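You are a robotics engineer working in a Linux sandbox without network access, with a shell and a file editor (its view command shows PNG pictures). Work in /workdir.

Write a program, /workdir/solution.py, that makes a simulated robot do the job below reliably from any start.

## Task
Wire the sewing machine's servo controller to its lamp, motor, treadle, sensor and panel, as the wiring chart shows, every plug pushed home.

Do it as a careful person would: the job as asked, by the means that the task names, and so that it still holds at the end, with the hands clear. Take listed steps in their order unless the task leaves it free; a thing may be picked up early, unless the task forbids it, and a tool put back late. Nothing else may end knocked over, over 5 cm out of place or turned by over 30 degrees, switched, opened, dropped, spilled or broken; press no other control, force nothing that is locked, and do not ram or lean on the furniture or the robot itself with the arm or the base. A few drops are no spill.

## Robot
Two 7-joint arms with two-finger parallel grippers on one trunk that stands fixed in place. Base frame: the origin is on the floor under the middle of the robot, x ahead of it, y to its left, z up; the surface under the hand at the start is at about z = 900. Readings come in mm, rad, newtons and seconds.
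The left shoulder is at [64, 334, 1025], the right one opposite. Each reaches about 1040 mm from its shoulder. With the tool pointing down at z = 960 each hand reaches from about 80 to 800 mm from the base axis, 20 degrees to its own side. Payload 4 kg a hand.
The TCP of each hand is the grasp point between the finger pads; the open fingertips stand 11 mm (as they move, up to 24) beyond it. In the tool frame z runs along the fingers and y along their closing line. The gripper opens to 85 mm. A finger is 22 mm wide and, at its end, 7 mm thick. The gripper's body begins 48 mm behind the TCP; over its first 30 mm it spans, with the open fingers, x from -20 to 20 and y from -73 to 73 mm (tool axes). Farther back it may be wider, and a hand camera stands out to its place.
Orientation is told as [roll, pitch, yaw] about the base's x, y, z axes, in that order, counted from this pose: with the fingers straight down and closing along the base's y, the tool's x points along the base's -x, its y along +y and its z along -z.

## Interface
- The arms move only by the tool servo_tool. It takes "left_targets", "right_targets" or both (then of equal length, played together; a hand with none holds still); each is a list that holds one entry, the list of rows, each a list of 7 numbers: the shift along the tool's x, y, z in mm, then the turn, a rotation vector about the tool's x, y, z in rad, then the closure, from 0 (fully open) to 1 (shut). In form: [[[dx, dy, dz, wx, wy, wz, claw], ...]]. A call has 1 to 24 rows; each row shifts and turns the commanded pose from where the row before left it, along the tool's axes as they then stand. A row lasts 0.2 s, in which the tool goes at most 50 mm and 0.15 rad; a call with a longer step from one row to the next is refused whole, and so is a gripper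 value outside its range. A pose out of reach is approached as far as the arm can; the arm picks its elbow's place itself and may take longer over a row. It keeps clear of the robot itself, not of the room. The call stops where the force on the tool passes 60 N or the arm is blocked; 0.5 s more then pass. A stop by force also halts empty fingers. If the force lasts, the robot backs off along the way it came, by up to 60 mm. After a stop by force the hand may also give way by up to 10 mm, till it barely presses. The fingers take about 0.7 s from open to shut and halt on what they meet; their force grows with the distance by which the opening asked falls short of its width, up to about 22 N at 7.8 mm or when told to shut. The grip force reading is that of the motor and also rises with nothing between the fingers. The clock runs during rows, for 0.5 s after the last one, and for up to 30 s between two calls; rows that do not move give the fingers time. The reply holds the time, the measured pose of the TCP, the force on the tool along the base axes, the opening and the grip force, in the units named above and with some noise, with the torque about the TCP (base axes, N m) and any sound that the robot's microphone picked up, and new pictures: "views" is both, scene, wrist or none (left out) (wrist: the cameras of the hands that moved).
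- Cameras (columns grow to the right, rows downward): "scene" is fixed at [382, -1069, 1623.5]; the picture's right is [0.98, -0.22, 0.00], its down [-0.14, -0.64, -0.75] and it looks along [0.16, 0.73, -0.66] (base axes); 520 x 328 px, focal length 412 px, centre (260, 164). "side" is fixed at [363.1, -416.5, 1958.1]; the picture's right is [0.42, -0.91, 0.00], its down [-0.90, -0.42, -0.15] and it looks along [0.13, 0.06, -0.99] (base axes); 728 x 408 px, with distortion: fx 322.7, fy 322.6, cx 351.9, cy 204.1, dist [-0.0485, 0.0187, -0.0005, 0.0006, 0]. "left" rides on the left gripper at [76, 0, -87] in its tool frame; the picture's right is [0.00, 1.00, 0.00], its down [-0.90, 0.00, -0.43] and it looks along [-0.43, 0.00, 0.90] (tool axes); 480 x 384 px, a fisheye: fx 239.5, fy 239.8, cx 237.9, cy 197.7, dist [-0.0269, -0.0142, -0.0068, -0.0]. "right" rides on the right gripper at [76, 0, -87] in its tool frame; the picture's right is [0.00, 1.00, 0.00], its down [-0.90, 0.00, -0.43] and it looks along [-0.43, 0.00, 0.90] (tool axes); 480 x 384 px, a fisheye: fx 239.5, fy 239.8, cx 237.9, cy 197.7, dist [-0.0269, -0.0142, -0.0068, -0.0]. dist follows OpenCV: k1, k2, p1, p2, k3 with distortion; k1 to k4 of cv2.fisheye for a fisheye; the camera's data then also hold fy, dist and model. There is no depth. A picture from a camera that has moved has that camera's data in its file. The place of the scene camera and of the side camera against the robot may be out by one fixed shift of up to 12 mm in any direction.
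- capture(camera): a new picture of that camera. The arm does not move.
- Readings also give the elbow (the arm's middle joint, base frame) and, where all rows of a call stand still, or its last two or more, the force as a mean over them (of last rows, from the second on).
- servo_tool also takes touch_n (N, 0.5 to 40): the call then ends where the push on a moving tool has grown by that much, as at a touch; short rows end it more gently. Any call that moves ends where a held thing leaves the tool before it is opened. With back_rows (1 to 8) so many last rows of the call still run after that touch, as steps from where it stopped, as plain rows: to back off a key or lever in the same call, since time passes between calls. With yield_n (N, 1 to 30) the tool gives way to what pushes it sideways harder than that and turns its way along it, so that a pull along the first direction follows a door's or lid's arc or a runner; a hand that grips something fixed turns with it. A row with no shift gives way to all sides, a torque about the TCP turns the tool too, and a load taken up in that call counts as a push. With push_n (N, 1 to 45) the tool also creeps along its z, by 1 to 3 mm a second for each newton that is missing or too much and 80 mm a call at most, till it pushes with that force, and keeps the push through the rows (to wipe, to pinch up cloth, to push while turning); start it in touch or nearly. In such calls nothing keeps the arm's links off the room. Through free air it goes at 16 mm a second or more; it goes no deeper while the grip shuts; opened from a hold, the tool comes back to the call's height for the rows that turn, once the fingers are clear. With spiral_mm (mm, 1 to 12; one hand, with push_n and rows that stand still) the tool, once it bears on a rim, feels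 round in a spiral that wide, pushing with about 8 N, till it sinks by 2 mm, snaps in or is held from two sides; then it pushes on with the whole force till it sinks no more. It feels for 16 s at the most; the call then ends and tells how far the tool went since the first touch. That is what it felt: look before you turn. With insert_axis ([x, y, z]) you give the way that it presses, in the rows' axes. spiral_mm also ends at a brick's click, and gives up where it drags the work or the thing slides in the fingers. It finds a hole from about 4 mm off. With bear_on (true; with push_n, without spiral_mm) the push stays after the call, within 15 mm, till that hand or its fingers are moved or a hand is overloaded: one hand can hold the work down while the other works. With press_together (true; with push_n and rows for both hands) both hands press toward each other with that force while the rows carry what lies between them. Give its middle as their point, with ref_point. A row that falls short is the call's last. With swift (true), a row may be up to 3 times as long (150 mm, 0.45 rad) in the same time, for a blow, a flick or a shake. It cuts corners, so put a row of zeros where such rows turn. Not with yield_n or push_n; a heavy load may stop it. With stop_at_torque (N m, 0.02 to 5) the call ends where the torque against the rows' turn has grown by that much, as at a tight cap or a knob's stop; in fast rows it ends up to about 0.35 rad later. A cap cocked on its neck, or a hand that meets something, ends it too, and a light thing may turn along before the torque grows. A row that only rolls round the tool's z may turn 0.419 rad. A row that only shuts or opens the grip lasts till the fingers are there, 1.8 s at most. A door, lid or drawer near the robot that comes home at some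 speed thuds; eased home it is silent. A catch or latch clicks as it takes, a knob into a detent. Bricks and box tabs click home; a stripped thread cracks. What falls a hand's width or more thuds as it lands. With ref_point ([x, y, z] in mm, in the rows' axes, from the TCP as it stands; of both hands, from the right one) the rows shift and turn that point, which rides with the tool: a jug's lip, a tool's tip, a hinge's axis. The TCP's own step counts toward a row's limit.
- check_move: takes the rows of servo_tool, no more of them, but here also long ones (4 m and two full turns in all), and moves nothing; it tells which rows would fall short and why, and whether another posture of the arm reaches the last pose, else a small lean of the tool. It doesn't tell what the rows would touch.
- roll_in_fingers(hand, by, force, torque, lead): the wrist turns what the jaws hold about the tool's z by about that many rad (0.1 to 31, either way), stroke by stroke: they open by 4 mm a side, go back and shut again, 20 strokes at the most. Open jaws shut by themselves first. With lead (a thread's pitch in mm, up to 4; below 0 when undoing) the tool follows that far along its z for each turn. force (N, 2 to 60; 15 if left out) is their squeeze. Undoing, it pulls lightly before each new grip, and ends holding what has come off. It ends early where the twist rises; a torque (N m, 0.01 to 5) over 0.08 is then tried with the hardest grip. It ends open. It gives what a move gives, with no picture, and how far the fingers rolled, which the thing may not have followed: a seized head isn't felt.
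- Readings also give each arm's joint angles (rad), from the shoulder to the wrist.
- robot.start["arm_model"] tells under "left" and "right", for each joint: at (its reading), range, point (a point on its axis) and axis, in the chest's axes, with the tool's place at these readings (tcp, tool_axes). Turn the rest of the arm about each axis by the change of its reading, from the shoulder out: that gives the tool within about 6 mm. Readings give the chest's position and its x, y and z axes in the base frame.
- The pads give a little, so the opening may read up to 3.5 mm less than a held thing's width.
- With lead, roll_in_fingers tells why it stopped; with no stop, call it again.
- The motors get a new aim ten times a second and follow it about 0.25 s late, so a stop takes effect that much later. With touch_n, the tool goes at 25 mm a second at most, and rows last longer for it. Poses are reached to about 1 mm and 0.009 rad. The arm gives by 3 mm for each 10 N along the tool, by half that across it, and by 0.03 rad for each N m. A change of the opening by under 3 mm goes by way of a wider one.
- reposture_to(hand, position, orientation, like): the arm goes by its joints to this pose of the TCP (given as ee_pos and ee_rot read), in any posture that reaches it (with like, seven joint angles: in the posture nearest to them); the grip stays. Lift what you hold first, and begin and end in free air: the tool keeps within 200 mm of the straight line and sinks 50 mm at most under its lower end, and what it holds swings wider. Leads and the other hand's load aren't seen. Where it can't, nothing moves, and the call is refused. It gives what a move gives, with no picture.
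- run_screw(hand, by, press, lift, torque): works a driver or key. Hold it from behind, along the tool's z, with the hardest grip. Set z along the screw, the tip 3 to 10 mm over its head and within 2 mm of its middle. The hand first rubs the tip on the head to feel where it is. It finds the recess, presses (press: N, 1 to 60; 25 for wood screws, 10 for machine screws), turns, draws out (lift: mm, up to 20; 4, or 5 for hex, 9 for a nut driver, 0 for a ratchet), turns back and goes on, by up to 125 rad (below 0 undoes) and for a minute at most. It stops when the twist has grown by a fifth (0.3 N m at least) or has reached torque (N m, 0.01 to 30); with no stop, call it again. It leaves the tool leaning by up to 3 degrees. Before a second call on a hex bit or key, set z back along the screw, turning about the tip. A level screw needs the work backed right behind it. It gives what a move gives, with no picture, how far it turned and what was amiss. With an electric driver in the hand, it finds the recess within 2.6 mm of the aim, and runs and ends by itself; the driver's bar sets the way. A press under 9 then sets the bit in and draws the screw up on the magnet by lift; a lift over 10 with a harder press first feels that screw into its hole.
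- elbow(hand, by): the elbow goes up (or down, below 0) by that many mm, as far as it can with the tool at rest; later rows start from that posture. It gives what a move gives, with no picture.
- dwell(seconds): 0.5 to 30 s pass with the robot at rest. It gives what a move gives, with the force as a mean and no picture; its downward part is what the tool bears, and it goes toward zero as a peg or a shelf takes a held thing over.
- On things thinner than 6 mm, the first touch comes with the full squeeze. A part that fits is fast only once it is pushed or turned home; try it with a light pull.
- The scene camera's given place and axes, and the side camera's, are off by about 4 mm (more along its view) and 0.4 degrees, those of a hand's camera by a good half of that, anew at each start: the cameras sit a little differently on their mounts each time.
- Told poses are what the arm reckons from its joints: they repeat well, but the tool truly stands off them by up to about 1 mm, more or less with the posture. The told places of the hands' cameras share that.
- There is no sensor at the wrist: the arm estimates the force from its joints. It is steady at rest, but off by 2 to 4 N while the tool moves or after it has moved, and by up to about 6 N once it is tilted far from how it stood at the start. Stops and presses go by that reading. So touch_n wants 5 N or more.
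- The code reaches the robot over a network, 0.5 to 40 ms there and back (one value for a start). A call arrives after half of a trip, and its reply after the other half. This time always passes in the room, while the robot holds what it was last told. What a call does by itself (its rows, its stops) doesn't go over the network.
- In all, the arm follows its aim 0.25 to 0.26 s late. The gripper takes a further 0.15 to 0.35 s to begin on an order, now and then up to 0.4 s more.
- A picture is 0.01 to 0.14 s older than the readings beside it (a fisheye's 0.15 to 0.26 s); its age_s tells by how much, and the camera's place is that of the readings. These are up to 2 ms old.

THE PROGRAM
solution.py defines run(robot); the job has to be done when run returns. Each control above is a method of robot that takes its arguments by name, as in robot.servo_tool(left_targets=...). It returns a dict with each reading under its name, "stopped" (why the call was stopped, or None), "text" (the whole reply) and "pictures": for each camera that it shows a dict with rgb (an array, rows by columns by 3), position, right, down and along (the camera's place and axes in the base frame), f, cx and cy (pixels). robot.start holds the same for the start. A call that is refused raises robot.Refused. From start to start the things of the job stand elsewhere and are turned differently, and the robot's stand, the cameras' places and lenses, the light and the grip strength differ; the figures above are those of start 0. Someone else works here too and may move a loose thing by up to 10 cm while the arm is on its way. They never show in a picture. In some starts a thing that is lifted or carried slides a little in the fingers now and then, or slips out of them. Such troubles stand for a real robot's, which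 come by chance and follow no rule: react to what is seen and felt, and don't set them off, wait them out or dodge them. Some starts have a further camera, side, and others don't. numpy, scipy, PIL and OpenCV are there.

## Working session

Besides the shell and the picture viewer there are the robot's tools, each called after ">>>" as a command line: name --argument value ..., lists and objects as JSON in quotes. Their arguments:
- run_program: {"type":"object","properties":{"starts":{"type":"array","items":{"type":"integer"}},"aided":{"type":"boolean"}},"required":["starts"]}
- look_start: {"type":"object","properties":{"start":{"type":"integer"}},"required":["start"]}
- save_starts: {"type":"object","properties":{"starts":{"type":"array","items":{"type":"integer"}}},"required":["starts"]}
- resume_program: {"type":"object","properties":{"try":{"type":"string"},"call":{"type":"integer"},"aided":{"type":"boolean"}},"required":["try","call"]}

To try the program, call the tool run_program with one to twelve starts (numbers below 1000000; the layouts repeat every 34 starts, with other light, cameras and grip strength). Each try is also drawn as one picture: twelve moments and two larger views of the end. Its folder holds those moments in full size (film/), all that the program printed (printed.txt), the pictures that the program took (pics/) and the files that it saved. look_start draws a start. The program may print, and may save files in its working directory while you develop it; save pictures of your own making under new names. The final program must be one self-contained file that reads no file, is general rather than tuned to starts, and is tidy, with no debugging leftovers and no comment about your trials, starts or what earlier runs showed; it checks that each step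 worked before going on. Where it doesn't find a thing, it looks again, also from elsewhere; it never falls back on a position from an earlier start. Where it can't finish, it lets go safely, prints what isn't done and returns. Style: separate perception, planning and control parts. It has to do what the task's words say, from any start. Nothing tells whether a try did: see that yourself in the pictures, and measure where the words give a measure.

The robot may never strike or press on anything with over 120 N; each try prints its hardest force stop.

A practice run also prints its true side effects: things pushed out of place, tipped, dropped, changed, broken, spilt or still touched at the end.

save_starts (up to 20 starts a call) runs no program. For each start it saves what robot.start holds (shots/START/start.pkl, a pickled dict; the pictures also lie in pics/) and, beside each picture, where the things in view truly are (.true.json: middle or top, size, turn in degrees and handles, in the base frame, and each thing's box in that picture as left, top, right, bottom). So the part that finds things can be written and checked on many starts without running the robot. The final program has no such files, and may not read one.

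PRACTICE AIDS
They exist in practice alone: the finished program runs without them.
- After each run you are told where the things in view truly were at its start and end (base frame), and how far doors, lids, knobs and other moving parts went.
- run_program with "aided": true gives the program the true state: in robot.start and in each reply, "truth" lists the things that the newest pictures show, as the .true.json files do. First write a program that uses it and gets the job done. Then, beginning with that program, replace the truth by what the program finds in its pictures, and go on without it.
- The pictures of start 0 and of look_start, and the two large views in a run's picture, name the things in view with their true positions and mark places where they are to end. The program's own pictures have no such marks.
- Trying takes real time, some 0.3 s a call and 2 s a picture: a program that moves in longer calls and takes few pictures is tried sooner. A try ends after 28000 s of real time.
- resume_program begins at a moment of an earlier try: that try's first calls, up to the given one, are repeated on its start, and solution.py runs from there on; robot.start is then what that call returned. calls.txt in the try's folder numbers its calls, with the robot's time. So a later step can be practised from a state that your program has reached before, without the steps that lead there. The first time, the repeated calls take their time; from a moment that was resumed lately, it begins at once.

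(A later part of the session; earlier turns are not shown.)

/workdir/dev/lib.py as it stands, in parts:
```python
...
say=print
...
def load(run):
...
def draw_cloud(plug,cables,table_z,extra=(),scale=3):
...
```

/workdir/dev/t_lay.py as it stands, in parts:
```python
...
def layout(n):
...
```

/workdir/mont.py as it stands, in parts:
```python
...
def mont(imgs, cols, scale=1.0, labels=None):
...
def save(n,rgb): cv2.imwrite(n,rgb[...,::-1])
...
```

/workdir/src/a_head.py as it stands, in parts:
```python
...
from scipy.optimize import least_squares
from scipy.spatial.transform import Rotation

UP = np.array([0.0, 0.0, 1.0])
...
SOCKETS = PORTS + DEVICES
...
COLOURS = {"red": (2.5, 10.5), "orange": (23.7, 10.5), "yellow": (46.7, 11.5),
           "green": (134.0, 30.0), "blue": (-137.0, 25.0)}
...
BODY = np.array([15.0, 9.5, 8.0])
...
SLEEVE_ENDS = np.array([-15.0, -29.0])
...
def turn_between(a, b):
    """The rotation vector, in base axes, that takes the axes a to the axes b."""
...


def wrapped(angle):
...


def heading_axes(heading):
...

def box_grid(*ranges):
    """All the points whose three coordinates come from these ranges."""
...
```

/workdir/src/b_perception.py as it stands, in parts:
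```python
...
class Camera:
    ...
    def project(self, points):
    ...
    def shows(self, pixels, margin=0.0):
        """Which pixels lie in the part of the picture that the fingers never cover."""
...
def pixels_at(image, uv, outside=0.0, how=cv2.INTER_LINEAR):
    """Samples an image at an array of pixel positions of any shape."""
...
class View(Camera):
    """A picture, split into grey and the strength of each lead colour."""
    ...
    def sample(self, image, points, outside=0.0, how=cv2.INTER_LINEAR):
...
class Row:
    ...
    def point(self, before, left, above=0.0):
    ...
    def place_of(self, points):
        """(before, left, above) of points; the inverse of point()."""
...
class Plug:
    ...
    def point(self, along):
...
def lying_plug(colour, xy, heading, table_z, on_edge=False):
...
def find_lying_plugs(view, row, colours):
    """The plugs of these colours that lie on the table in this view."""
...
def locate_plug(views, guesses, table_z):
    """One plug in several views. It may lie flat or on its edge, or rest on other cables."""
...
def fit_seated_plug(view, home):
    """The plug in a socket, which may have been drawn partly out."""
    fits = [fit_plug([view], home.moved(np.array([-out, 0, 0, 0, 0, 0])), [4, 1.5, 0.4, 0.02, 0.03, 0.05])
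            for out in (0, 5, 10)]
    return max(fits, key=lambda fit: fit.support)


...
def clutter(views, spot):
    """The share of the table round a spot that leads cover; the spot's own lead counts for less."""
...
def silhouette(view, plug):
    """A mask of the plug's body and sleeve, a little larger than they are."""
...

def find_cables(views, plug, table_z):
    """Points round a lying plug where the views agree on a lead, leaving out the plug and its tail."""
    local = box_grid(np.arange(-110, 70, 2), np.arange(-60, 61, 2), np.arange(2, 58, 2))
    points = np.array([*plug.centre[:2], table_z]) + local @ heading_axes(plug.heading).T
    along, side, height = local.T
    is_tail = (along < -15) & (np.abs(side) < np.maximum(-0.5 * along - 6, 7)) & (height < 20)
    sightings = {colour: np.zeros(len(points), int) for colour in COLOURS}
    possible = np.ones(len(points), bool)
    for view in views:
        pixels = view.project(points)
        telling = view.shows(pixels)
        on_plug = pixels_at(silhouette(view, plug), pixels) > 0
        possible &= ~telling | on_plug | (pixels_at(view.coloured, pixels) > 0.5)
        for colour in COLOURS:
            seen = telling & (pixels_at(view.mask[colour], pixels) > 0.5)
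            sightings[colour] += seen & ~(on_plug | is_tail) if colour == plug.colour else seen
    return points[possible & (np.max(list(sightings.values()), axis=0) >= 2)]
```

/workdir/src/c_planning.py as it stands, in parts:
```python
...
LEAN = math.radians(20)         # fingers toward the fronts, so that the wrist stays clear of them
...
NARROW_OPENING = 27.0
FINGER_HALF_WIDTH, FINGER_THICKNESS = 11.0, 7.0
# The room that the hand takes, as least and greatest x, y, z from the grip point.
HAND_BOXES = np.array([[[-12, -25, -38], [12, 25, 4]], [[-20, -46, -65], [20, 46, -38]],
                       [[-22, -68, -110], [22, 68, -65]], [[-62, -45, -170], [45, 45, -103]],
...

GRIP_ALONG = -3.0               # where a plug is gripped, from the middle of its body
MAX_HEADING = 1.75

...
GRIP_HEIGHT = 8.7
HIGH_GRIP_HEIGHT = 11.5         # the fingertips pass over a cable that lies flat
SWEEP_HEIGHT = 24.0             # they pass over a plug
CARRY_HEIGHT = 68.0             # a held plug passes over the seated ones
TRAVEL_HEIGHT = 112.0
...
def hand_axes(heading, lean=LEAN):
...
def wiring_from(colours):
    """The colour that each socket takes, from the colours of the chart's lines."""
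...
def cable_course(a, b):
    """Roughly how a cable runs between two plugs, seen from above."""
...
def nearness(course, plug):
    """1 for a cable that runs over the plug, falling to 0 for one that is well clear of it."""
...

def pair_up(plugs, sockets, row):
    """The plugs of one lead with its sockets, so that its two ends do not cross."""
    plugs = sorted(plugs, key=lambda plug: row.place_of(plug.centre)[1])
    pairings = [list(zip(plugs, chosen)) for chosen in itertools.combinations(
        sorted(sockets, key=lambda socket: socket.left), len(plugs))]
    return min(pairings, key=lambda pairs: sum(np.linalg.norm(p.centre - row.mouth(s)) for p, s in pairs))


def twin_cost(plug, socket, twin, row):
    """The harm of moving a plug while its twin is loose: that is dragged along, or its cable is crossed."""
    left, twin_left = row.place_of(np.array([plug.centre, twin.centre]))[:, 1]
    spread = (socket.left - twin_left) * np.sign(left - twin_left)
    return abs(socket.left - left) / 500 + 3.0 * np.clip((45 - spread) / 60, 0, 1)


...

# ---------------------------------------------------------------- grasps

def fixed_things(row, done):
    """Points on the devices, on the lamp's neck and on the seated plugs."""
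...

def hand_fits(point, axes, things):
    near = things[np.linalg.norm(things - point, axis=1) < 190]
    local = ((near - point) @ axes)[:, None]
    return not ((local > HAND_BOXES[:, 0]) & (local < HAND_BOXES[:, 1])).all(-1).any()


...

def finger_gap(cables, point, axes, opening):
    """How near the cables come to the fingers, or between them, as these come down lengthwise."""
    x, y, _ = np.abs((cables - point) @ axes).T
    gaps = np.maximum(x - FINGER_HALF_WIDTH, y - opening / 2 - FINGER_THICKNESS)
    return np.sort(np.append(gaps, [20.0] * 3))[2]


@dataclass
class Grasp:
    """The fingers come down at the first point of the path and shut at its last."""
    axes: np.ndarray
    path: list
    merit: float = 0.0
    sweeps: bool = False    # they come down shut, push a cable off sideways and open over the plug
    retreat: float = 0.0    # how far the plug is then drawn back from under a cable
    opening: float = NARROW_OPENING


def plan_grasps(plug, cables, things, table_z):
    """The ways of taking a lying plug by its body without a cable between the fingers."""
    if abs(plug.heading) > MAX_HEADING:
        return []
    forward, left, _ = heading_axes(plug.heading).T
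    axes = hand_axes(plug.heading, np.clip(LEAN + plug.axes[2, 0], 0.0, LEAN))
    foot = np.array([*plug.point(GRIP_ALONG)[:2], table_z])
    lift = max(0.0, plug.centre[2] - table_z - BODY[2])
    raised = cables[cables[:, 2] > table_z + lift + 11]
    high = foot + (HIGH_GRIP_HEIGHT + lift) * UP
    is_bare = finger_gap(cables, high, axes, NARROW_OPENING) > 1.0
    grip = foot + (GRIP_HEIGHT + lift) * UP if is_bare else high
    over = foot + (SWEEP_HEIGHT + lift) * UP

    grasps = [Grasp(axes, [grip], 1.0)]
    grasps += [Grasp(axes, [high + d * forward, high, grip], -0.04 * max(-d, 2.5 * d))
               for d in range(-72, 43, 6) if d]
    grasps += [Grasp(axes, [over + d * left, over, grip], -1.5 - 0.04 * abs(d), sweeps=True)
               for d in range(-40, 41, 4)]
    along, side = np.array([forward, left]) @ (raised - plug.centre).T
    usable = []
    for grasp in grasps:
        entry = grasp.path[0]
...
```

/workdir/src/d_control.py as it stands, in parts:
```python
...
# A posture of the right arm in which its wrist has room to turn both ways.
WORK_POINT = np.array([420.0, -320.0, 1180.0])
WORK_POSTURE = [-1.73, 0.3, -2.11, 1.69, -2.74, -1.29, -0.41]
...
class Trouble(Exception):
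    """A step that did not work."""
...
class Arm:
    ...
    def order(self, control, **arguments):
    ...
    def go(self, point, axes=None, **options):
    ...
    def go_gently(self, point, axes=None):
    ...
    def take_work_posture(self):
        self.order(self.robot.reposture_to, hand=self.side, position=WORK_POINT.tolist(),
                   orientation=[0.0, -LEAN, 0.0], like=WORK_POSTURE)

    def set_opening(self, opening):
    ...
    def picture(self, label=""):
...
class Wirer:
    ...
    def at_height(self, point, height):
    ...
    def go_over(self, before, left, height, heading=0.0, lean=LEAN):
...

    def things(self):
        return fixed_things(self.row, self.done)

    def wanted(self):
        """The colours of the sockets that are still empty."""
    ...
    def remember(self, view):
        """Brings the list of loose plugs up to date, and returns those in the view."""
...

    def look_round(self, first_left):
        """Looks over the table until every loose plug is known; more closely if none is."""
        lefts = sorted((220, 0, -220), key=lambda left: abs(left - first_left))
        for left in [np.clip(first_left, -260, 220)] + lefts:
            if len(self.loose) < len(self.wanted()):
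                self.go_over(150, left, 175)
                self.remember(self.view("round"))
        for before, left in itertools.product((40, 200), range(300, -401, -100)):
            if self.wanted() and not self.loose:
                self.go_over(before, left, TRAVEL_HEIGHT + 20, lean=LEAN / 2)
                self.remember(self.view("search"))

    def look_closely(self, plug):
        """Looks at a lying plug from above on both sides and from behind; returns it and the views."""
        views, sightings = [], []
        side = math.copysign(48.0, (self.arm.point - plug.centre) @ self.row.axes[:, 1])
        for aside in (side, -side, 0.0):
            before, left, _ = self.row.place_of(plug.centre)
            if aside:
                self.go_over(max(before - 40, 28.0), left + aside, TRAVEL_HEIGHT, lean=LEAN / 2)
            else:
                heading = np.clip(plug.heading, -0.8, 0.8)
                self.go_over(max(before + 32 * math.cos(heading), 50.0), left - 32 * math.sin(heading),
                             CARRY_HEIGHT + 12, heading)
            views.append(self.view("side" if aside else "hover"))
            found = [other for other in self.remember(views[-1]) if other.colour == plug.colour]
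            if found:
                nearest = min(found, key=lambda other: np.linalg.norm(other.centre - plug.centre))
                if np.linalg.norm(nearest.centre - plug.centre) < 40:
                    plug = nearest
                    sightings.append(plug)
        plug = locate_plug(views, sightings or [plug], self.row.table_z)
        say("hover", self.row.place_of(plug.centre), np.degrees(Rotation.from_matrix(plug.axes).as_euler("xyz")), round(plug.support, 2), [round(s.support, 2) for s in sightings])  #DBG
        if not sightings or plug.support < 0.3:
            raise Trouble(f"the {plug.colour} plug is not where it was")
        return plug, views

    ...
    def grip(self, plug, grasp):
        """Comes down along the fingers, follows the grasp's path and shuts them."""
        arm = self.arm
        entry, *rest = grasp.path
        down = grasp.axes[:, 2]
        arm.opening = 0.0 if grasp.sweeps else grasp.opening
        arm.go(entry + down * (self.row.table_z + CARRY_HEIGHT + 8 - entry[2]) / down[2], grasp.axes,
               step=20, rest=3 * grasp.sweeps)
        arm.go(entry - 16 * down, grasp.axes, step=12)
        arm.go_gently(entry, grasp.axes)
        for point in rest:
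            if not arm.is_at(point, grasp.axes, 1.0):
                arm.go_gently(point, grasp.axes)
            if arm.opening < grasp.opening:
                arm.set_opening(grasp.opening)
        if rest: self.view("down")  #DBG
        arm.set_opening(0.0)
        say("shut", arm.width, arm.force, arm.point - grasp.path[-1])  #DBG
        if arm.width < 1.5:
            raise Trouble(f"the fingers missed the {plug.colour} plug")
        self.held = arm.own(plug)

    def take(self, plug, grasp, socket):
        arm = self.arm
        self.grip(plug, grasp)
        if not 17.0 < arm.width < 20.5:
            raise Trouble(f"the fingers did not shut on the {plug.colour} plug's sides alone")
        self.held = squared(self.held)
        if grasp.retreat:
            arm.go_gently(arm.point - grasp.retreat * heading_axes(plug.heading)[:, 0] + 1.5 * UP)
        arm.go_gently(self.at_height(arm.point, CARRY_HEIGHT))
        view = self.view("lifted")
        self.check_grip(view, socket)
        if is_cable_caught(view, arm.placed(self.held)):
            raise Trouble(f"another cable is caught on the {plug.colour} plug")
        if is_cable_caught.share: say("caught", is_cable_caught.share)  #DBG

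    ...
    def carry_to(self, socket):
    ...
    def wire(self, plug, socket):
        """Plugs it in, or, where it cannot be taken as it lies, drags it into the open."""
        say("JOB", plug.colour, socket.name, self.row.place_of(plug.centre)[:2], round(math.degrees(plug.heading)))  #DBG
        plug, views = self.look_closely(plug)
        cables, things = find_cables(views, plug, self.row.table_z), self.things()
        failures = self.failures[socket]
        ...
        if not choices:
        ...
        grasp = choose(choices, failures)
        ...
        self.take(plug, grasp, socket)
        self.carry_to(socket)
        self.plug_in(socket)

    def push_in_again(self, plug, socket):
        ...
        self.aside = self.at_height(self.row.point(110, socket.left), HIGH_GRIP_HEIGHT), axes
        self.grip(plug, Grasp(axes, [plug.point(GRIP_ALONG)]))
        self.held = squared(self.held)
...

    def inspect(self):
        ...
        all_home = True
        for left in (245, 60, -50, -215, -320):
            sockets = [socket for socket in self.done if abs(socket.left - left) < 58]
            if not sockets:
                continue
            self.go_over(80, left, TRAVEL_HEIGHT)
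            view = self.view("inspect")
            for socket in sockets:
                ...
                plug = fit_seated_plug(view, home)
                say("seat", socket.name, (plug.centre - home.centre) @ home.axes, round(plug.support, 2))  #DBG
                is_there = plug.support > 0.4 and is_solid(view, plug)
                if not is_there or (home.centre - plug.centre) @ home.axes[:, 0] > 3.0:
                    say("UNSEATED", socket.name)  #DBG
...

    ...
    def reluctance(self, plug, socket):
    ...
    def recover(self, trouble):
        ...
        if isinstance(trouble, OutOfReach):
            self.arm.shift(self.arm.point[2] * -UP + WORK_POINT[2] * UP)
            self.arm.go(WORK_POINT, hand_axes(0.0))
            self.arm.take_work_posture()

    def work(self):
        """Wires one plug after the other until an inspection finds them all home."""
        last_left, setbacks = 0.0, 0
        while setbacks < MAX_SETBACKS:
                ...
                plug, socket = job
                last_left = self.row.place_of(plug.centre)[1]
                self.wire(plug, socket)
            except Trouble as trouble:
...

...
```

View /workdir/v/a.png

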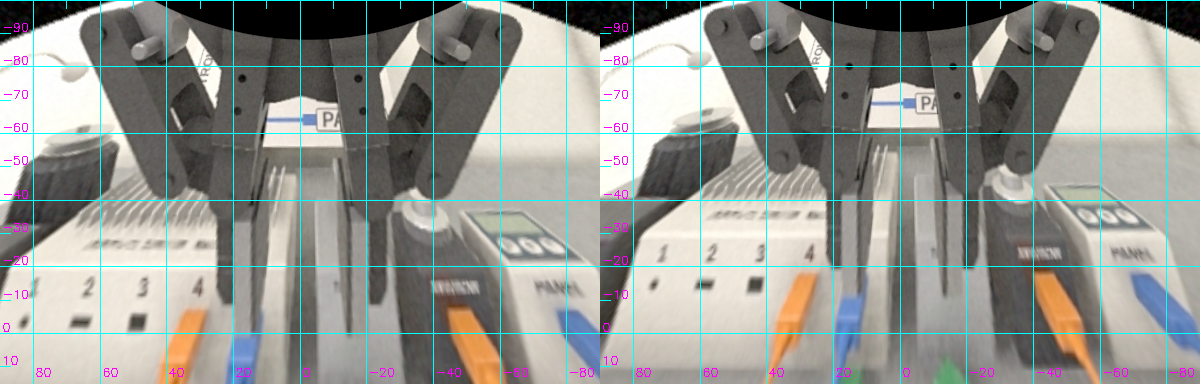

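```bash
cd /workdir && cp -r src src_v2 && python - <<'EOF'
p='/workdir/src/b_perception.py'
s=open(p).read()
a=s.index("def find_cables")
s=s[:a]+'''def trace_tail(views, plug, table_z):
    """The first 80 mm of a lying plug's cable, as points 4 mm apart."""
    lengths = np.arange(2, 80, 4.0)
    bends = np.linspace(-0.026, 0.026, 27)
    near, far = (bend.reshape(-1, 1) for bend in np.meshgrid(bends, bends))
    headings = plug.heading + near * np.minimum(lengths, 36) + far * np.maximum(lengths - 36, 0)
    tails = plug.point(SLEEVE_ENDS[1]) - np.cumsum(
        4.0 * np.stack([np.cos(headings), np.sin(headings), 0 * headings], -1), axis=1)
    tails[..., 2] = np.interp(lengths, [0, 50], [plug.point(SLEEVE_ENDS[1])[2], table_z + 3])
    scores = sum(view.sample(cv2.GaussianBlur(view.mask[plug.colour] + 0.4 * view.foreign[plug.colour],
                                              (0, 0), 1.5), tails).mean(axis=1) for view in views)
    return tails[np.argmax(scores - 4.0 * (np.abs(near) + np.abs(far - near)).ravel())]


def find_cables(views, plug, tail, table_z):
    """Points round a lying plug where the views agree on a lead, leaving out the plug and its tail."""
    local = box_grid(np.arange(-140, 64, 2), np.arange(-64, 65, 2), np.arange(3, 58, 2))
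    points = np.array([*plug.centre[:2], table_z]) + local @ heading_axes(plug.heading).T
    is_tail = KDTree(np.vstack([tail, plug.point(-24)])).query(points, distance_upper_bound=13.0)[0] < 13.0
    sightings = {colour: np.zeros(len(points), int) for colour in COLOURS}
    possible = np.ones(len(points), bool)
    for view in views:
        pixels = view.project(points)
        telling = view.shows(pixels)
        on_plug = pixels_at(silhouette(view, plug), pixels) > 0
        possible &= ~telling | on_plug | (pixels_at(view.coloured, pixels) > 0.5)
        for colour in COLOURS:
            seen = telling & (pixels_at(view.mask[colour], pixels) > 0.5)
            sightings[colour] += seen & ~(on_plug | is_tail) if colour == plug.colour else seen
    return points[possible & (np.max(list(sightings.values()), axis=0) >= 2)]
'''
s=s.replace("[4, 1.5, 0.4, 0.02, 0.03, 0.05])","[4, 2, 0.4, 0.02, 0.03, 0.08])")
open(p,'w').write(s)

p='/workdir/src/a_head.py'
s=open(p).read()
s=s.replace("from scipy.spatial.transform","from scipy.spatial import KDTree\nfrom scipy.spatial.transform")
open(p,'w').write(s)

p='/workdir/src/c_planning.py'
s=open(p).read()
a=s.index("HAND_BOXES = "); b=s.index("GRIP_ALONG")
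s=s[:a]+'''HAND_BOXES = np.array([[[-12, -24, -40], [12, 24, 4]], [[-17, -45, -55], [17, 45, -40]],
                       [[-20, -53, -70], [20, 53, -55]], [[-22, -60, -82], [22, 60, -70]],
                       [[-22, -67, -110], [22, 67, -82]], [[-62, -45, -170], [45, 45, -103]],
                       [[50, -28, -140], [100, 28, -85]]])

'''+s[b:]
s=s.replace("MAX_HEADING = 1.75","MAX_HEADING = 2.4               # how far the hand turns from pointing at the fronts")
s=s.replace('''SWEEP_HEIGHT = 24.0             # they pass over a plug
''','''SWEEP_HEIGHT = 24.0             # they pass over a plug
''')
a=s.index("def twin_cost"); b=s.index("# ---------------------------------------------------------------- grasps")
s=s[:a]+'''def disturbance(job, other, row):
    """The harm that carrying out one (plug, socket) does to another plug that is still loose.

    A twin is dragged along, and its lead is twisted if the plug passes it. Another lead is
    pushed toward the fronts by a cable that is carried across it.
    """
    plug, socket = job
    left, other_left = row.place_of(np.array([plug.centre, other.centre]))[:, 1]
    if other.colour == plug.colour:
        spread = (socket.left - other_left) * np.sign(left - other_left)
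        return abs(socket.left - left) / 500 + 4.0 * np.clip((45 - spread) / 60, 0, 1)
    within = min(other_left - min(left, socket.left), max(left, socket.left) - other_left)
    return np.clip(0.5 + within / 50, 0, 1) * (0.5 + abs(socket.left - left) / 200) * (1 + closeness(other, row))


def next_job(plugs, wiring, done, row, reluctance):
    """The first (plug, socket) of the order in which waiting plugs are least covered and disturbed."""
    jobs = [job for colour in COLOURS for job in pair_up(
        [plug for plug in plugs if plug.colour == colour],
        [socket for socket in wiring if wiring[socket] == colour and socket not in done], row)]
    leads = {colour: frozenset(k for k, (plug, _) in enumerate(jobs) if plug.colour == colour)
             for colour in COLOURS}
    harm = [[disturbance(job, other, row) for other, _ in jobs] for job in jobs]

    @functools.cache
    def cover(colour, waiting):
        """How much a lead is in the way at each plug while these of its own plugs wait."""
        seated = [s for s in done if wiring[s] == colour] + [jobs[k][1] for k in leads[colour] - waiting]
        ends = [row.seated(socket) for socket in seated] + [jobs[k][0] for k in waiting]
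        if not seated or len(ends) < 2:
            return np.zeros(len(jobs))
        course = cable_course(*ends)
        covers = []
        for plug, _ in jobs:
            cable = nearness(course[:20] if plug.colour == colour else course, plug)
            above = sum(abs(socket.left - row.place_of(plug.centre)[1]) < 55 for socket in seated)
            covers.append(cable + 1.5 * closeness(plug, row) * (cable + above))
        return np.array(covers)

    def costs(waiting):
        covered = sum(cover(colour, waiting & leads[colour]) for colour in COLOURS)
        half_wired = sum(len(waiting & lead) == 1 for lead in leads.values())
        for k in waiting:
            rest = waiting - {k}
            yield covered[k] + sum(harm[k][other] for other in rest) + 0.15 * half_wired + least_cost(rest), k

    @functools.cache
    def least_cost(waiting):
        return min(costs(waiting))[0] if waiting else 0.0

    ranked = [(cost + reluctance(*jobs[k]), k) for cost, k in costs(frozenset(range(len(jobs))))]
    return jobs[min(ranked)[1]] if ranked else None


'''+s[b:]
s=s.replace('''def pair_up(''','''def closeness(plug, row):
    """1 for a plug that lies close under the sockets, falling to 0 for one that lies in the open."""
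    return np.clip((90 - row.place_of(plug.centre)[0]) / 50, 0, 1)


def pair_up(''')
s=s.replace('''def hand_fits(''','''def body_points(plugs):
    """Points on the tops of lying plugs."""
    top = box_grid(np.arange(-14, 15, 4), np.arange(-8, 9, 4), [6])
    return np.reshape([plug.centre + top @ plug.axes.T for plug in plugs], (-1, 3))


def hand_fits(''')
a=s.index("def finger_gap")
s=s[:a]+'''def finger_gap(cables, point, axes, opening):
    """How near the cables come to the fingers, or between them, as these come down lengthwise."""
    x, y = np.abs((cables - point) @ axes[:, :2]).T
    gaps = np.maximum(x - FINGER_HALF_WIDTH, y - opening / 2 - FINGER_THICKNESS)
    return np.partition(np.append(gaps, [20.0] * 3), 2)[2]


@dataclass
class Hold:
    """A place where the fingers can shut on a lead."""
    point: np.ndarray
    heading: float
    opening: float
    merit: float
    is_tug: bool            # it serves only to drag the plug into the open


@dataclass
class Grasp:
    """The fingers come down at the first point of the path and shut at its last."""
    hold: Hold
    axes: np.ndarray
    path: list
    merit: float = 0.0
    sweeps: bool = False    # they come down shut, push cables off sideways and open over the lead


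def holds_on(plug, tail):
    """Holds on the plug's body, and for tugs also the wrong way round, on its sleeve and on its tail."""
    holds = [Hold(plug.point(GRIP_ALONG - back), plug.heading + skew + flip, NARROW_OPENING + 22 * abs(skew),
                  -back / 5 - 6 * abs(skew) - 2 * flip, flip > 0)
             for back in (0, 5, 10) for skew in (0, 0.3, -0.3, 0.6, -0.6) for flip in (0, math.pi)]
    course = np.vstack([plug.point(-21), plug.point(-25), tail])
    for k in range(1, len(course) - 1, 3):
        x, y, _ = course[k - 1] - course[k + 1]
        holds += [Hold(course[k], math.atan2(y, x) + skew + flip, 20 + 25 * abs(skew),
                       -6.5 - k / 10 - 3 * abs(skew) - flip / 3, True)
                  for skew in (0, 0.4, -0.4, 0.8, -0.8) for flip in (0, math.pi)]
    return [hold for hold in holds if abs(wrapped(hold.heading)) < MAX_HEADING]


def best_grasp(hold, lean, cables, things, table_z):
    """The best way to a hold without getting a cable between the fingers, or None if there is no room.

    The fingers come straight down, or slide up along the lead, or sweep in from its side.
    """
    forward, left, _ = heading_axes(hold.heading).T
    axes = hand_axes(hold.heading, lean)
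    floor = max(table_z, hold.point[2] - BODY[2])
    low, high = (np.append(hold.point[:2], floor + height) for height in (GRIP_HEIGHT, HIGH_GRIP_HEIGHT))
    over = hold.point + (SWEEP_HEIGHT - BODY[2]) * UP
    is_bare = finger_gap(cables, high, axes, hold.opening) > 1.0
    grip = low if is_bare or hold.is_tug else high
    if not hand_fits(grip, axes, things):
        return None
    grasps = [Grasp(hold, axes, [grip], 1.0)]
    grasps += [Grasp(hold, axes, [high + d * forward, high, grip], -0.04 * max(-d, 2.5 * d))
               for d in range(-60, 31, 6) if d]
    grasps += [Grasp(hold, axes, [over + d * left, over, grip], -1.5 - 0.04 * abs(d), True)
               for d in range(-40, 41, 4)]
    raised = cables[cables[:, 2] > floor + 11]
    for grasp in grasps:
        gap = finger_gap(raised, grasp.path[0], axes, 0.0 if grasp.sweeps else hold.opening)
        grasp.merit += hold.merit + (min(gap, 5.0) if gap > 0.5 else gap / 2 - 7)
    grasps.sort(key=lambda grasp: -grasp.merit)
    return next(grasp for grasp in grasps if all(hand_fits(point, axes, things) for point in grasp.path))


def plan_grasp(plug, tail, cables, things, table_z, failures):
    """The best grasp of a lying plug, or None. After failures others get their turn, tugs among them."""
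    lean = np.clip(LEAN + plug.axes[2, 0], 0.0, LEAN)
    grasps = [best_grasp(hold, lean, cables, things, table_z) for hold in holds_on(plug, tail)]
    chance = np.random.default_rng(failures)
    return max(filter(None, grasps), default=None,
               key=lambda grasp: grasp.merit + chance.normal(0, min(0.6 * failures, 2.0))
               + 8 * (grasp.hold.is_tug and failures % 4 == 3))


def plan_exit(plug, grasp, cables, done, row):
    """Points along the table by which the gripped plug gets out from under cables and seated plugs."""
    forward, left, _ = heading_axes(grasp.hold.heading).T
    along, side, up = np.array([forward, left, UP]) @ (cables - plug.centre).T
    ahead = along[(np.abs(side) < 12) & (up > 3) & (along > (grasp.path[0] - plug.centre) @ forward) & (along < 33)]
    points = [grasp.path[-1] + 1.5 * UP - (36.0 - ahead.min() if len(ahead) > 2 else 0.0) * forward]
    before, place, above = row.place_of(points[0])
    if before < 76 and any(abs(socket.left - place) < 40 for socket in done):
        points.append(row.point(76, place, above))
    return [point for point in points if np.linalg.norm(point - grasp.path[-1]) > 3]


def plan_aside(views, plug, grasp, things, row):
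    """A pose to which the hand can drag the plug, so that this lies clear and points at the fronts."""
    grip, heading = grasp.path[-1], wrapped(grasp.hold.heading)
    swing = np.clip(heading - plug.heading, -1.4, 1.4) - heading
    if np.linalg.norm(grip - plug.centre) > 30 and abs(plug.heading) < 1.4:
        swing = 0.0
    shifts = [reach * np.array([math.cos(angle), math.sin(angle), 0.0])
              for reach in (35, 55) for angle in np.radians(np.arange(0, 360, 20))]

    def drawback(shift):
        spot = lying_plug(plug.colour, plug.centre + shift, plug.heading + swing, row.table_z)
        before, left, _ = row.place_of(spot.centre)
        off_bench = max(0, before - 210, left - 320)
        return clutter(views, spot) + closeness(spot, row) + off_bench / 50 + np.linalg.norm(shift) / 1500

    for shift in sorted(shifts, key=drawback):
        if all(hand_fits(grip + share * shift, heading_axes(share * swing) @ grasp.axes, things)
               for share in np.linspace(0.2, 1, 5)):
            return np.append((grip + shift)[:2], row.table_z + HIGH_GRIP_HEIGHT), heading_axes(swing) @ grasp.axes
    return grip - 45 * row.axes[:, 0] + 2 * UP, grasp.axes
'''
open(p,'w').write(s)

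p='/workdir/src/d_control.py'
s=open(p).read()
s=s.replace("WORK_POINT = np.array([420.0, -320.0, 1180.0])","WORK_POINTS = np.array([[420.0, -320.0, 1180.0], [470.0, -400.0, 1200.0], [390.0, -480.0, 1190.0]])")
s=s.replace('''        self.order(self.robot.reposture_to, hand=self.side, position=WORK_POINT.tolist(),
                   orientation=[0.0, -LEAN, 0.0], like=WORK_POSTURE)
''','''        """Where the arm finds no way into that posture, it tries from other places."""
        for start in (self.point, *WORK_POINTS[::-1]):
            self.go(start)
            for end in WORK_POINTS:
                with contextlib.suppress(OutOfReach):
                    return self.order(self.robot.reposture_to, hand=self.side, position=end.tolist(),
                                      orientation=[0.0, -LEAN, 0.0], like=WORK_POSTURE)
                say("REFUSED posture", start, end)  #DBG
''')
s=s.replace('''            self.arm.shift(self.arm.point[2] * -UP + WORK_POINT[2] * UP)
            self.arm.go(WORK_POINT, hand_axes(0.0))
''','''            self.arm.shift((WORK_POINTS[0, 2] - self.arm.point[2]) * UP)
            self.arm.go(WORK_POINTS[0], hand_axes(0.0))
''')
a=s.index("    def look_round("); b=s.index("    def look_closely(")
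s=s[:a]+'''    def look_round(self, first_left):
        """Looks over the table, from more places while a loose plug is missing; closely if all are."""
        lefts = sorted((220, 0, -220), key=lambda left: abs(left - first_left))
        for left in [np.clip(first_left, -260, 220)] + lefts:
            self.go_over(150, left, 175)
            self.remember(self.view("round"))
            if len(self.loose) == len(self.wanted()):
                return
        for before, left in itertools.product((30, 190), range(300, -401, -100)):
            if not self.loose:
                self.look_down(before, left)
                self.remember(self.view("search"))

'''+s[b:]
s=s.replace('''    def things(self):''','''    def look_down(self, before, left):
        """Brings the camera nearly over this place."""
        self.go_over(max(before - 40, 28.0), left, TRAVEL_HEIGHT + 10 * (before < 40), lean=LEAN / 2)

    def things(self):''')
s=s.replace("                self.go_over(max(before - 40, 28.0), left + aside, TRAVEL_HEIGHT, lean=LEAN / 2)\n","                self.look_down(before, left + aside)\n")
s=s.replace("arm.opening = 0.0 if grasp.sweeps else grasp.opening","arm.opening = 0.0 if grasp.sweeps else grasp.hold.opening")
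s=s.replace('''            if arm.opening < grasp.opening:
                arm.set_opening(grasp.opening)''','''            if not arm.opening:
                arm.set_opening(grasp.hold.opening)''')
s=s.replace('''    def take(self, plug, grasp, socket):
        arm = self.arm
        self.grip(plug, grasp)
''','''    def lift(self, exit_points, socket):
        """Draws the gripped plug out, raises it and checks that nothing else came with it."""
        arm, plug = self.arm, self.held
''')
s=s.replace('''        if grasp.retreat:
            arm.go_gently(arm.point - grasp.retreat * heading_axes(plug.heading)[:, 0] + 1.5 * UP)
        arm.go_gently(self.at_height(arm.point, CARRY_HEIGHT))
        view =''','''        for point in exit_points:
            arm.go_gently(point)
        arm.go_gently(self.at_height(arm.point, CARRY_HEIGHT))
        view =''')
a=s.index("        cables, things = find_cables("); b=s.index("        self.carry_to(socket)\n")
s=s[:a]+'''        tail = trace_tail(views, plug, row.table_z)
        cables = find_cables(views, plug, tail, row.table_z)
        others = [other for other in self.loose if np.linalg.norm(other.centre - plug.centre) > 17]
        things = np.vstack([self.things(), body_points(others)])
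        grasp = plan_grasp(plug, tail, cables, things, row.table_z, self.failures[socket])
        if not grasp:
            raise Trouble(f"there is no room for the hand at the {plug.colour} plug")
        self.aside = plan_aside(views, plug, grasp, self.things(), row)
        g = grasp; say("TUG" if g.hold.is_tug else "grasp", len(cables), "entry", (g.path[0] - plug.centre) @ plug.axes, "grip", (g.path[-1] - plug.centre) @ plug.axes, "skew", round(wrapped(g.hold.heading - plug.heading), 1), "sweeps" * g.sweeps, "exit", [round(np.linalg.norm(p - g.path[-1])) for p in plan_exit(plug, grasp, cables, self.done, row)], "merit", round(g.merit, 1))  #DBG
        self.grip(plug, grasp)
        if grasp.hold.is_tug:
            raise Trouble(f"the {plug.colour} plug has to be dragged into the open")
        self.lift(plan_exit(plug, grasp, cables, self.done, row), socket)
'''+s[b:]
s=s.replace('''        plug, views = self.look_closely(plug)
''','''        row = self.row
        plug, views = self.look_closely(plug)
''')
s=s.replace('''        self.grip(plug, Grasp(axes, [plug.point(GRIP_ALONG)]))''','''        hold = Hold(plug.point(GRIP_ALONG), self.row.yaw, NARROW_OPENING, 0.0, False)
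        self.grip(plug, Grasp(hold, axes, [hold.point]))''')
s=s.replace('''            self.go_over(80, left, TRAVEL_HEIGHT)
            view = self.view("inspect")''','''            self.look_down(BODY[0], left)
            view = self.view("inspect")''')
s=s.replace("for left in (245, 60, -50, -215, -320):","for left in (245, 67, -45, -215, -320):").replace("abs(socket.left - left) < 58]","abs(socket.left - left) <= 55]")
s=s.replace('''say("seat", socket.name, (plug.centre - home.centre) @ home.axes, round(plug.support, 2))''','''say("seat", socket.name, (plug.centre - home.centre) @ home.axes, np.degrees(turn_between(home.axes, plug.axes)), round(plug.support, 2))''')
s=s.replace("if not is_there or (home.centre - plug.centre) @ home.axes[:, 0] > 3.0:","if not is_there or np.linalg.norm(plug.point(-15) - home.point(-15)) > 4.5:")
s=s.replace("                last_left = self.row.place_of(plug.centre)[1]\n","                last_left = (self.row.place_of(plug.centre)[1] + socket.left) / 2\n")
s=s.replace("last_left, setbacks = 0.0, 0","last_left, setbacks = -220.0, 0")
open(p,'w').write(s)
EOF
export PYTHONPATH=/workdir/dev:$PYTHONPATH
cat > dev/t_plan.py <<'EOF'
from lib import *
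import re,time
from t_lay import layout
W=wiring_from(['yellow','red','green','orange','blue'])
for n in range(0,34,2):
    P,row=layout(n); done=set(); seq=[]
    while P:
        p,s=next_job(P,W,done,row,lambda p,s:0); P=[q for q in P if q is not p]; done.add(s); seq.append(p.colour[0]+(s.name[-1] if 'port' in s.name else 'D'))
    print(n,*seq,end=' | ')
print()
ims=[];lab=[]
names={s.name:s for s in SOCKETS}
for run,i,col in (('012_start22',43,'green'),('012_start33',59,'green'),('012_start33',49,'red'),('012_start13',76,'green'),('012_start13',89,'blue'),('012_start13',106,'green'),('012_start33',160,'green'),('012_start33',14,'orange')):
    D=pickle.load(open(f'/workdir/runs/{run}/log.pkl','rb')); L,row,mount=load(run)
    done={names[n] for n in D['states'][L[i-1][5]]['done']}
    line=[l for l in open(f'/workdir/runs/{run}/say.txt') if f'#{i}] hover' in l][0]
    c=row.point(*map(float,re.search(r'hover \[(.*?)\]',line)[1].split()))
    Vs=[View(l[1],mount) for l in L[i-3:i]]
    allp=[p for V in Vs for p in find_lying_plugs(V,row,COLOURS)]
    p=locate_plug(Vs,[q for q in allp if np.linalg.norm(q.centre-c)<15],row.table_z); t=time.time()
    tail=trace_tail(Vs,p,row.table_z); C=find_cables(Vs,p,tail,row.table_z)
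    T=np.vstack([fixed_things(row,done),body_points([q for q in allp if np.linalg.norm(q.centre-c)>17])])
    g=plan_grasp(p,tail,C,T,row.table_z,0)
    if g is None: print(run,i,'none'); continue
    e,a=plan_aside(Vs,p,g,fixed_things(row,done),row)
    print(run,i,'tug' if g.hold.is_tug else 'body',(g.path[0]-p.centre)@p.axes,(g.path[-1]-p.centre)@p.axes,round(wrapped(g.hold.heading-p.heading),1),g.sweeps,round(g.merit,1),e-g.path[-1],round(time.time()-t,1))
    im=draw_cloud(p,C,row.table_z,[*g.path,e],scale=1.6 and 2)
    V=Vs[1]; pic=V.picture['rgb'].copy()
    for u in V.project(tail): cv2.circle(pic,tuple(u.round().astype(int).tolist()),1,(255,255,255),-1)
    for u in V.project(np.array(g.path)): cv2.circle(pic,tuple(u.round().astype(int).tolist()),2,(255,0,255),-1)
    u=V.project(p.centre).astype(int); pic=np.pad(pic,((200,200),(200,200),(0,0)))[u[1]+200-130:u[1]+200+70,u[0]+200-70:u[0]+200+70][::-1,::-1]
    ims+=[cv2.resize(pic,None,fx=2,fy=2),im]; lab+=[f'{run[9:]} {i}','']
save('/workdir/v/a.png',mont(ims,8,0.6,lab))
EOF
python dev/t_plan.py
```

```text
0 gD g3 oD o4 bD b5 y1 r2 rD yD | 2 gD g3 o4 oD bD b5 y1 r2 rD yD | 4 gD g3 o4 oD bD b5 y1 r2 rD yD | 6 gD g3 o4 oD bD b5 y1 r2 rD yD | 8 g3 o4 oD gD bD b5 y1 r2 yD rD | 10 gD oD bD b5 g3 o4 y1 r2 rD yD | 12 gD g3 o4 oD bD b5 y1 yD r2 rD | 14 gD g3 o4 oD bD b5 y1 r2 rD yD | 16 gD g3 o4 oD bD b5 y1 r2 rD yD | 18 gD g3 o4 oD bD b5 y1 yD r2 rD | 20 gD g3 oD o4 bD b5 y1 yD r2 rD | 22 gD g3 o4 oD bD b5 y1 r2 rD yD | 24 g3 gD o4 oD bD b5 yD y1 r2 rD | 26 gD g3 o4 oD bD b5 y1 r2 rD yD | 28 gD g3 oD o4 bD b5 y1 r2 rD yD | 30 gD oD bD b5 g3 o4 y1 r2 rD yD | 32 gD g3 oD o4 bD b5 y1 r2 rD yD | Traceback (most recent call last):
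  File "/workdir/dev/t_plan.py", line 15, in <module>
    done={names[n] for n in D['states'][L[i-1][5]]['done']}
                            ~~~~~~~~~~~^^^^^^^^^^^
KeyError: 194
```

View /workdir/v/a.png

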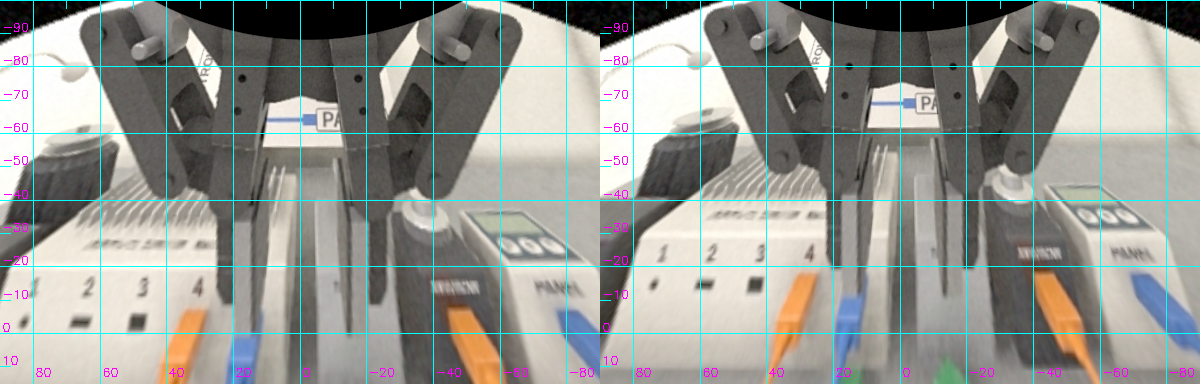

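```bash
cd /workdir && ls && cat dev/t_plan.py && wc -l src/* && cat build.py
```

```text
build.py
dev
mont.py
pics
runs
shots
solution.py
src
src_v1
src_v2
start0
truth.py
v
from lib import *
import re,time
from t_lay import layout
W=wiring_from(['yellow','red','green','orange','blue'])
for n in range(0,34,2):
    P,row=layout(n); done=set(); seq=[]
    while P:
        p,s=next_job(P,W,done,row,lambda p,s:0); P=[q for q in P if q is not p]; done.add(s); seq.append(p.colour[0]+(s.name[-1] if 'port' in s.name else 'D'))
    print(n,*seq,end=' | ')
print()
ims=[];lab=[]
names={s.name:s for s in SOCKETS}
for run,i,col in (('012_start22',43,'green'),('012_start33',59,'green'),('012_start33',49,'red'),('012_start13',76,'green'),('012_start13',89,'blue'),('012_start13',106,'green'),('012_start33',160,'green'),('012_start33',14,'orange')):
    D=pickle.load(open(f'/workdir/runs/{run}/log.pkl','rb')); L,row,mount=load(run)
    done={names[n] for n in D['states'][L[i-1][5]]['done']}
    line=[l for l in open(f'/workdir/runs/{run}/say.txt') if f'#{i}] hover' in l][0]
    c=row.point(*map(float,re.search(r'hover \[(.*?)\]',line)[1].split()))
    Vs=[View(l[1],mount) for l in L[i-3:i]]
    allp=[p for V in Vs for p in find_lying_plugs(V,row,COLOURS)]
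    p=locate_plug(Vs,[q for q in allp if np.linalg.norm(q.centre-c)<15],row.table_z); t=time.time()
    tail=trace_tail(Vs,p,row.table_z); C=find_cables(Vs,p,tail,row.table_z)
    T=np.vstack([fixed_things(row,done),body_points([q for q in allp if np.linalg.norm(q.centre-c)>17])])
    g=plan_grasp(p,tail,C,T,row.table_z,0)
    if g is None: print(run,i,'none'); continue
    e,a=plan_aside(Vs,p,g,fixed_things(row,done),row)
    print(run,i,'tug' if g.hold.is_tug else 'body',(g.path[0]-p.centre)@p.axes,(g.path[-1]-p.centre)@p.axes,round(wrapped(g.hold.heading-p.heading),1),g.sweeps,round(g.merit,1),e-g.path[-1],round(time.time()-t,1))
    im=draw_cloud(p,C,row.table_z,[*g.path,e],scale=1.6 and 2)
    V=Vs[1]; pic=V.picture['rgb'].copy()
    for u in V.project(tail): cv2.circle(pic,tuple(u.round().astype(int).tolist()),1,(255,255,255),-1)
    for u in V.project(np.array(g.path)): cv2.circle(pic,tuple(u.round().astype(int).tolist()),2,(255,0,255),-1)
    u=V.project(p.centre).astype(int); pic=np.pad(pic,((200,200),(200,200),(0,0)))[u[1]+200-130:u[1]+200+70,u[0]+200-70:u[0]+200+70][::-1,::-1]
    ims+=[cv2.resize(pic,None,fx=2,fy=2),im]; lab+=[f'{run[9:]} {i}','']
save('/workdir/v/a.png',mont(ims,8,0.6,lab))
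   99 src/a_head.py
  502 src/b_perception.py
  282 src/c_planning.py
  566 src/d_control.py
 1449 total
import sys, glob, re, pickle
import numpy as np
text = ''.join(open(f).read() for f in sorted(glob.glob('/workdir/src/[a-z]_*.py')))
args = dict(a.split('=') for a in sys.argv[1:] if '=' in a)
if 'final' in sys.argv:
    text = ''.join(l for l in text.splitlines(True) if not l.rstrip().endswith('#DBG'))
    text = text.replace(', label=""', '').replace('picture(label)', 'picture()')
    text = re.sub(r'\.(view|picture)\("\w+"\)', r'.\1()', text)
    text = re.sub(r'\n{4,}', '\n\n\n', text)
    text = re.sub(r'\n\n\n(?=    )', '\n\n', text)
else:
    resume = start = None
    if 'run' in args:
        D = pickle.load(open(sorted(glob.glob(f"/workdir/runs/{args[chr(114)+chr(117)+chr(110)]}*/log.pkl"))[0], 'rb'))
        call = int(args['call'])
        resume = D['states'][min(D['states'], key=lambda k: abs(k - call))]
        start = D['start']
    text = text.replace('NAIVE, RESUME, START, DROPS = False, None, None, 0', f"NAIVE, RESUME, START, DROPS = {'naive' in sys.argv}, {resume!r}, {start!r}, {args.get('drops', 0)}")
compile(text, 'solution.py', 'exec')
open('/workdir/solution.py', 'w').write(text)
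print(len(text.splitlines()), 'lines')
```

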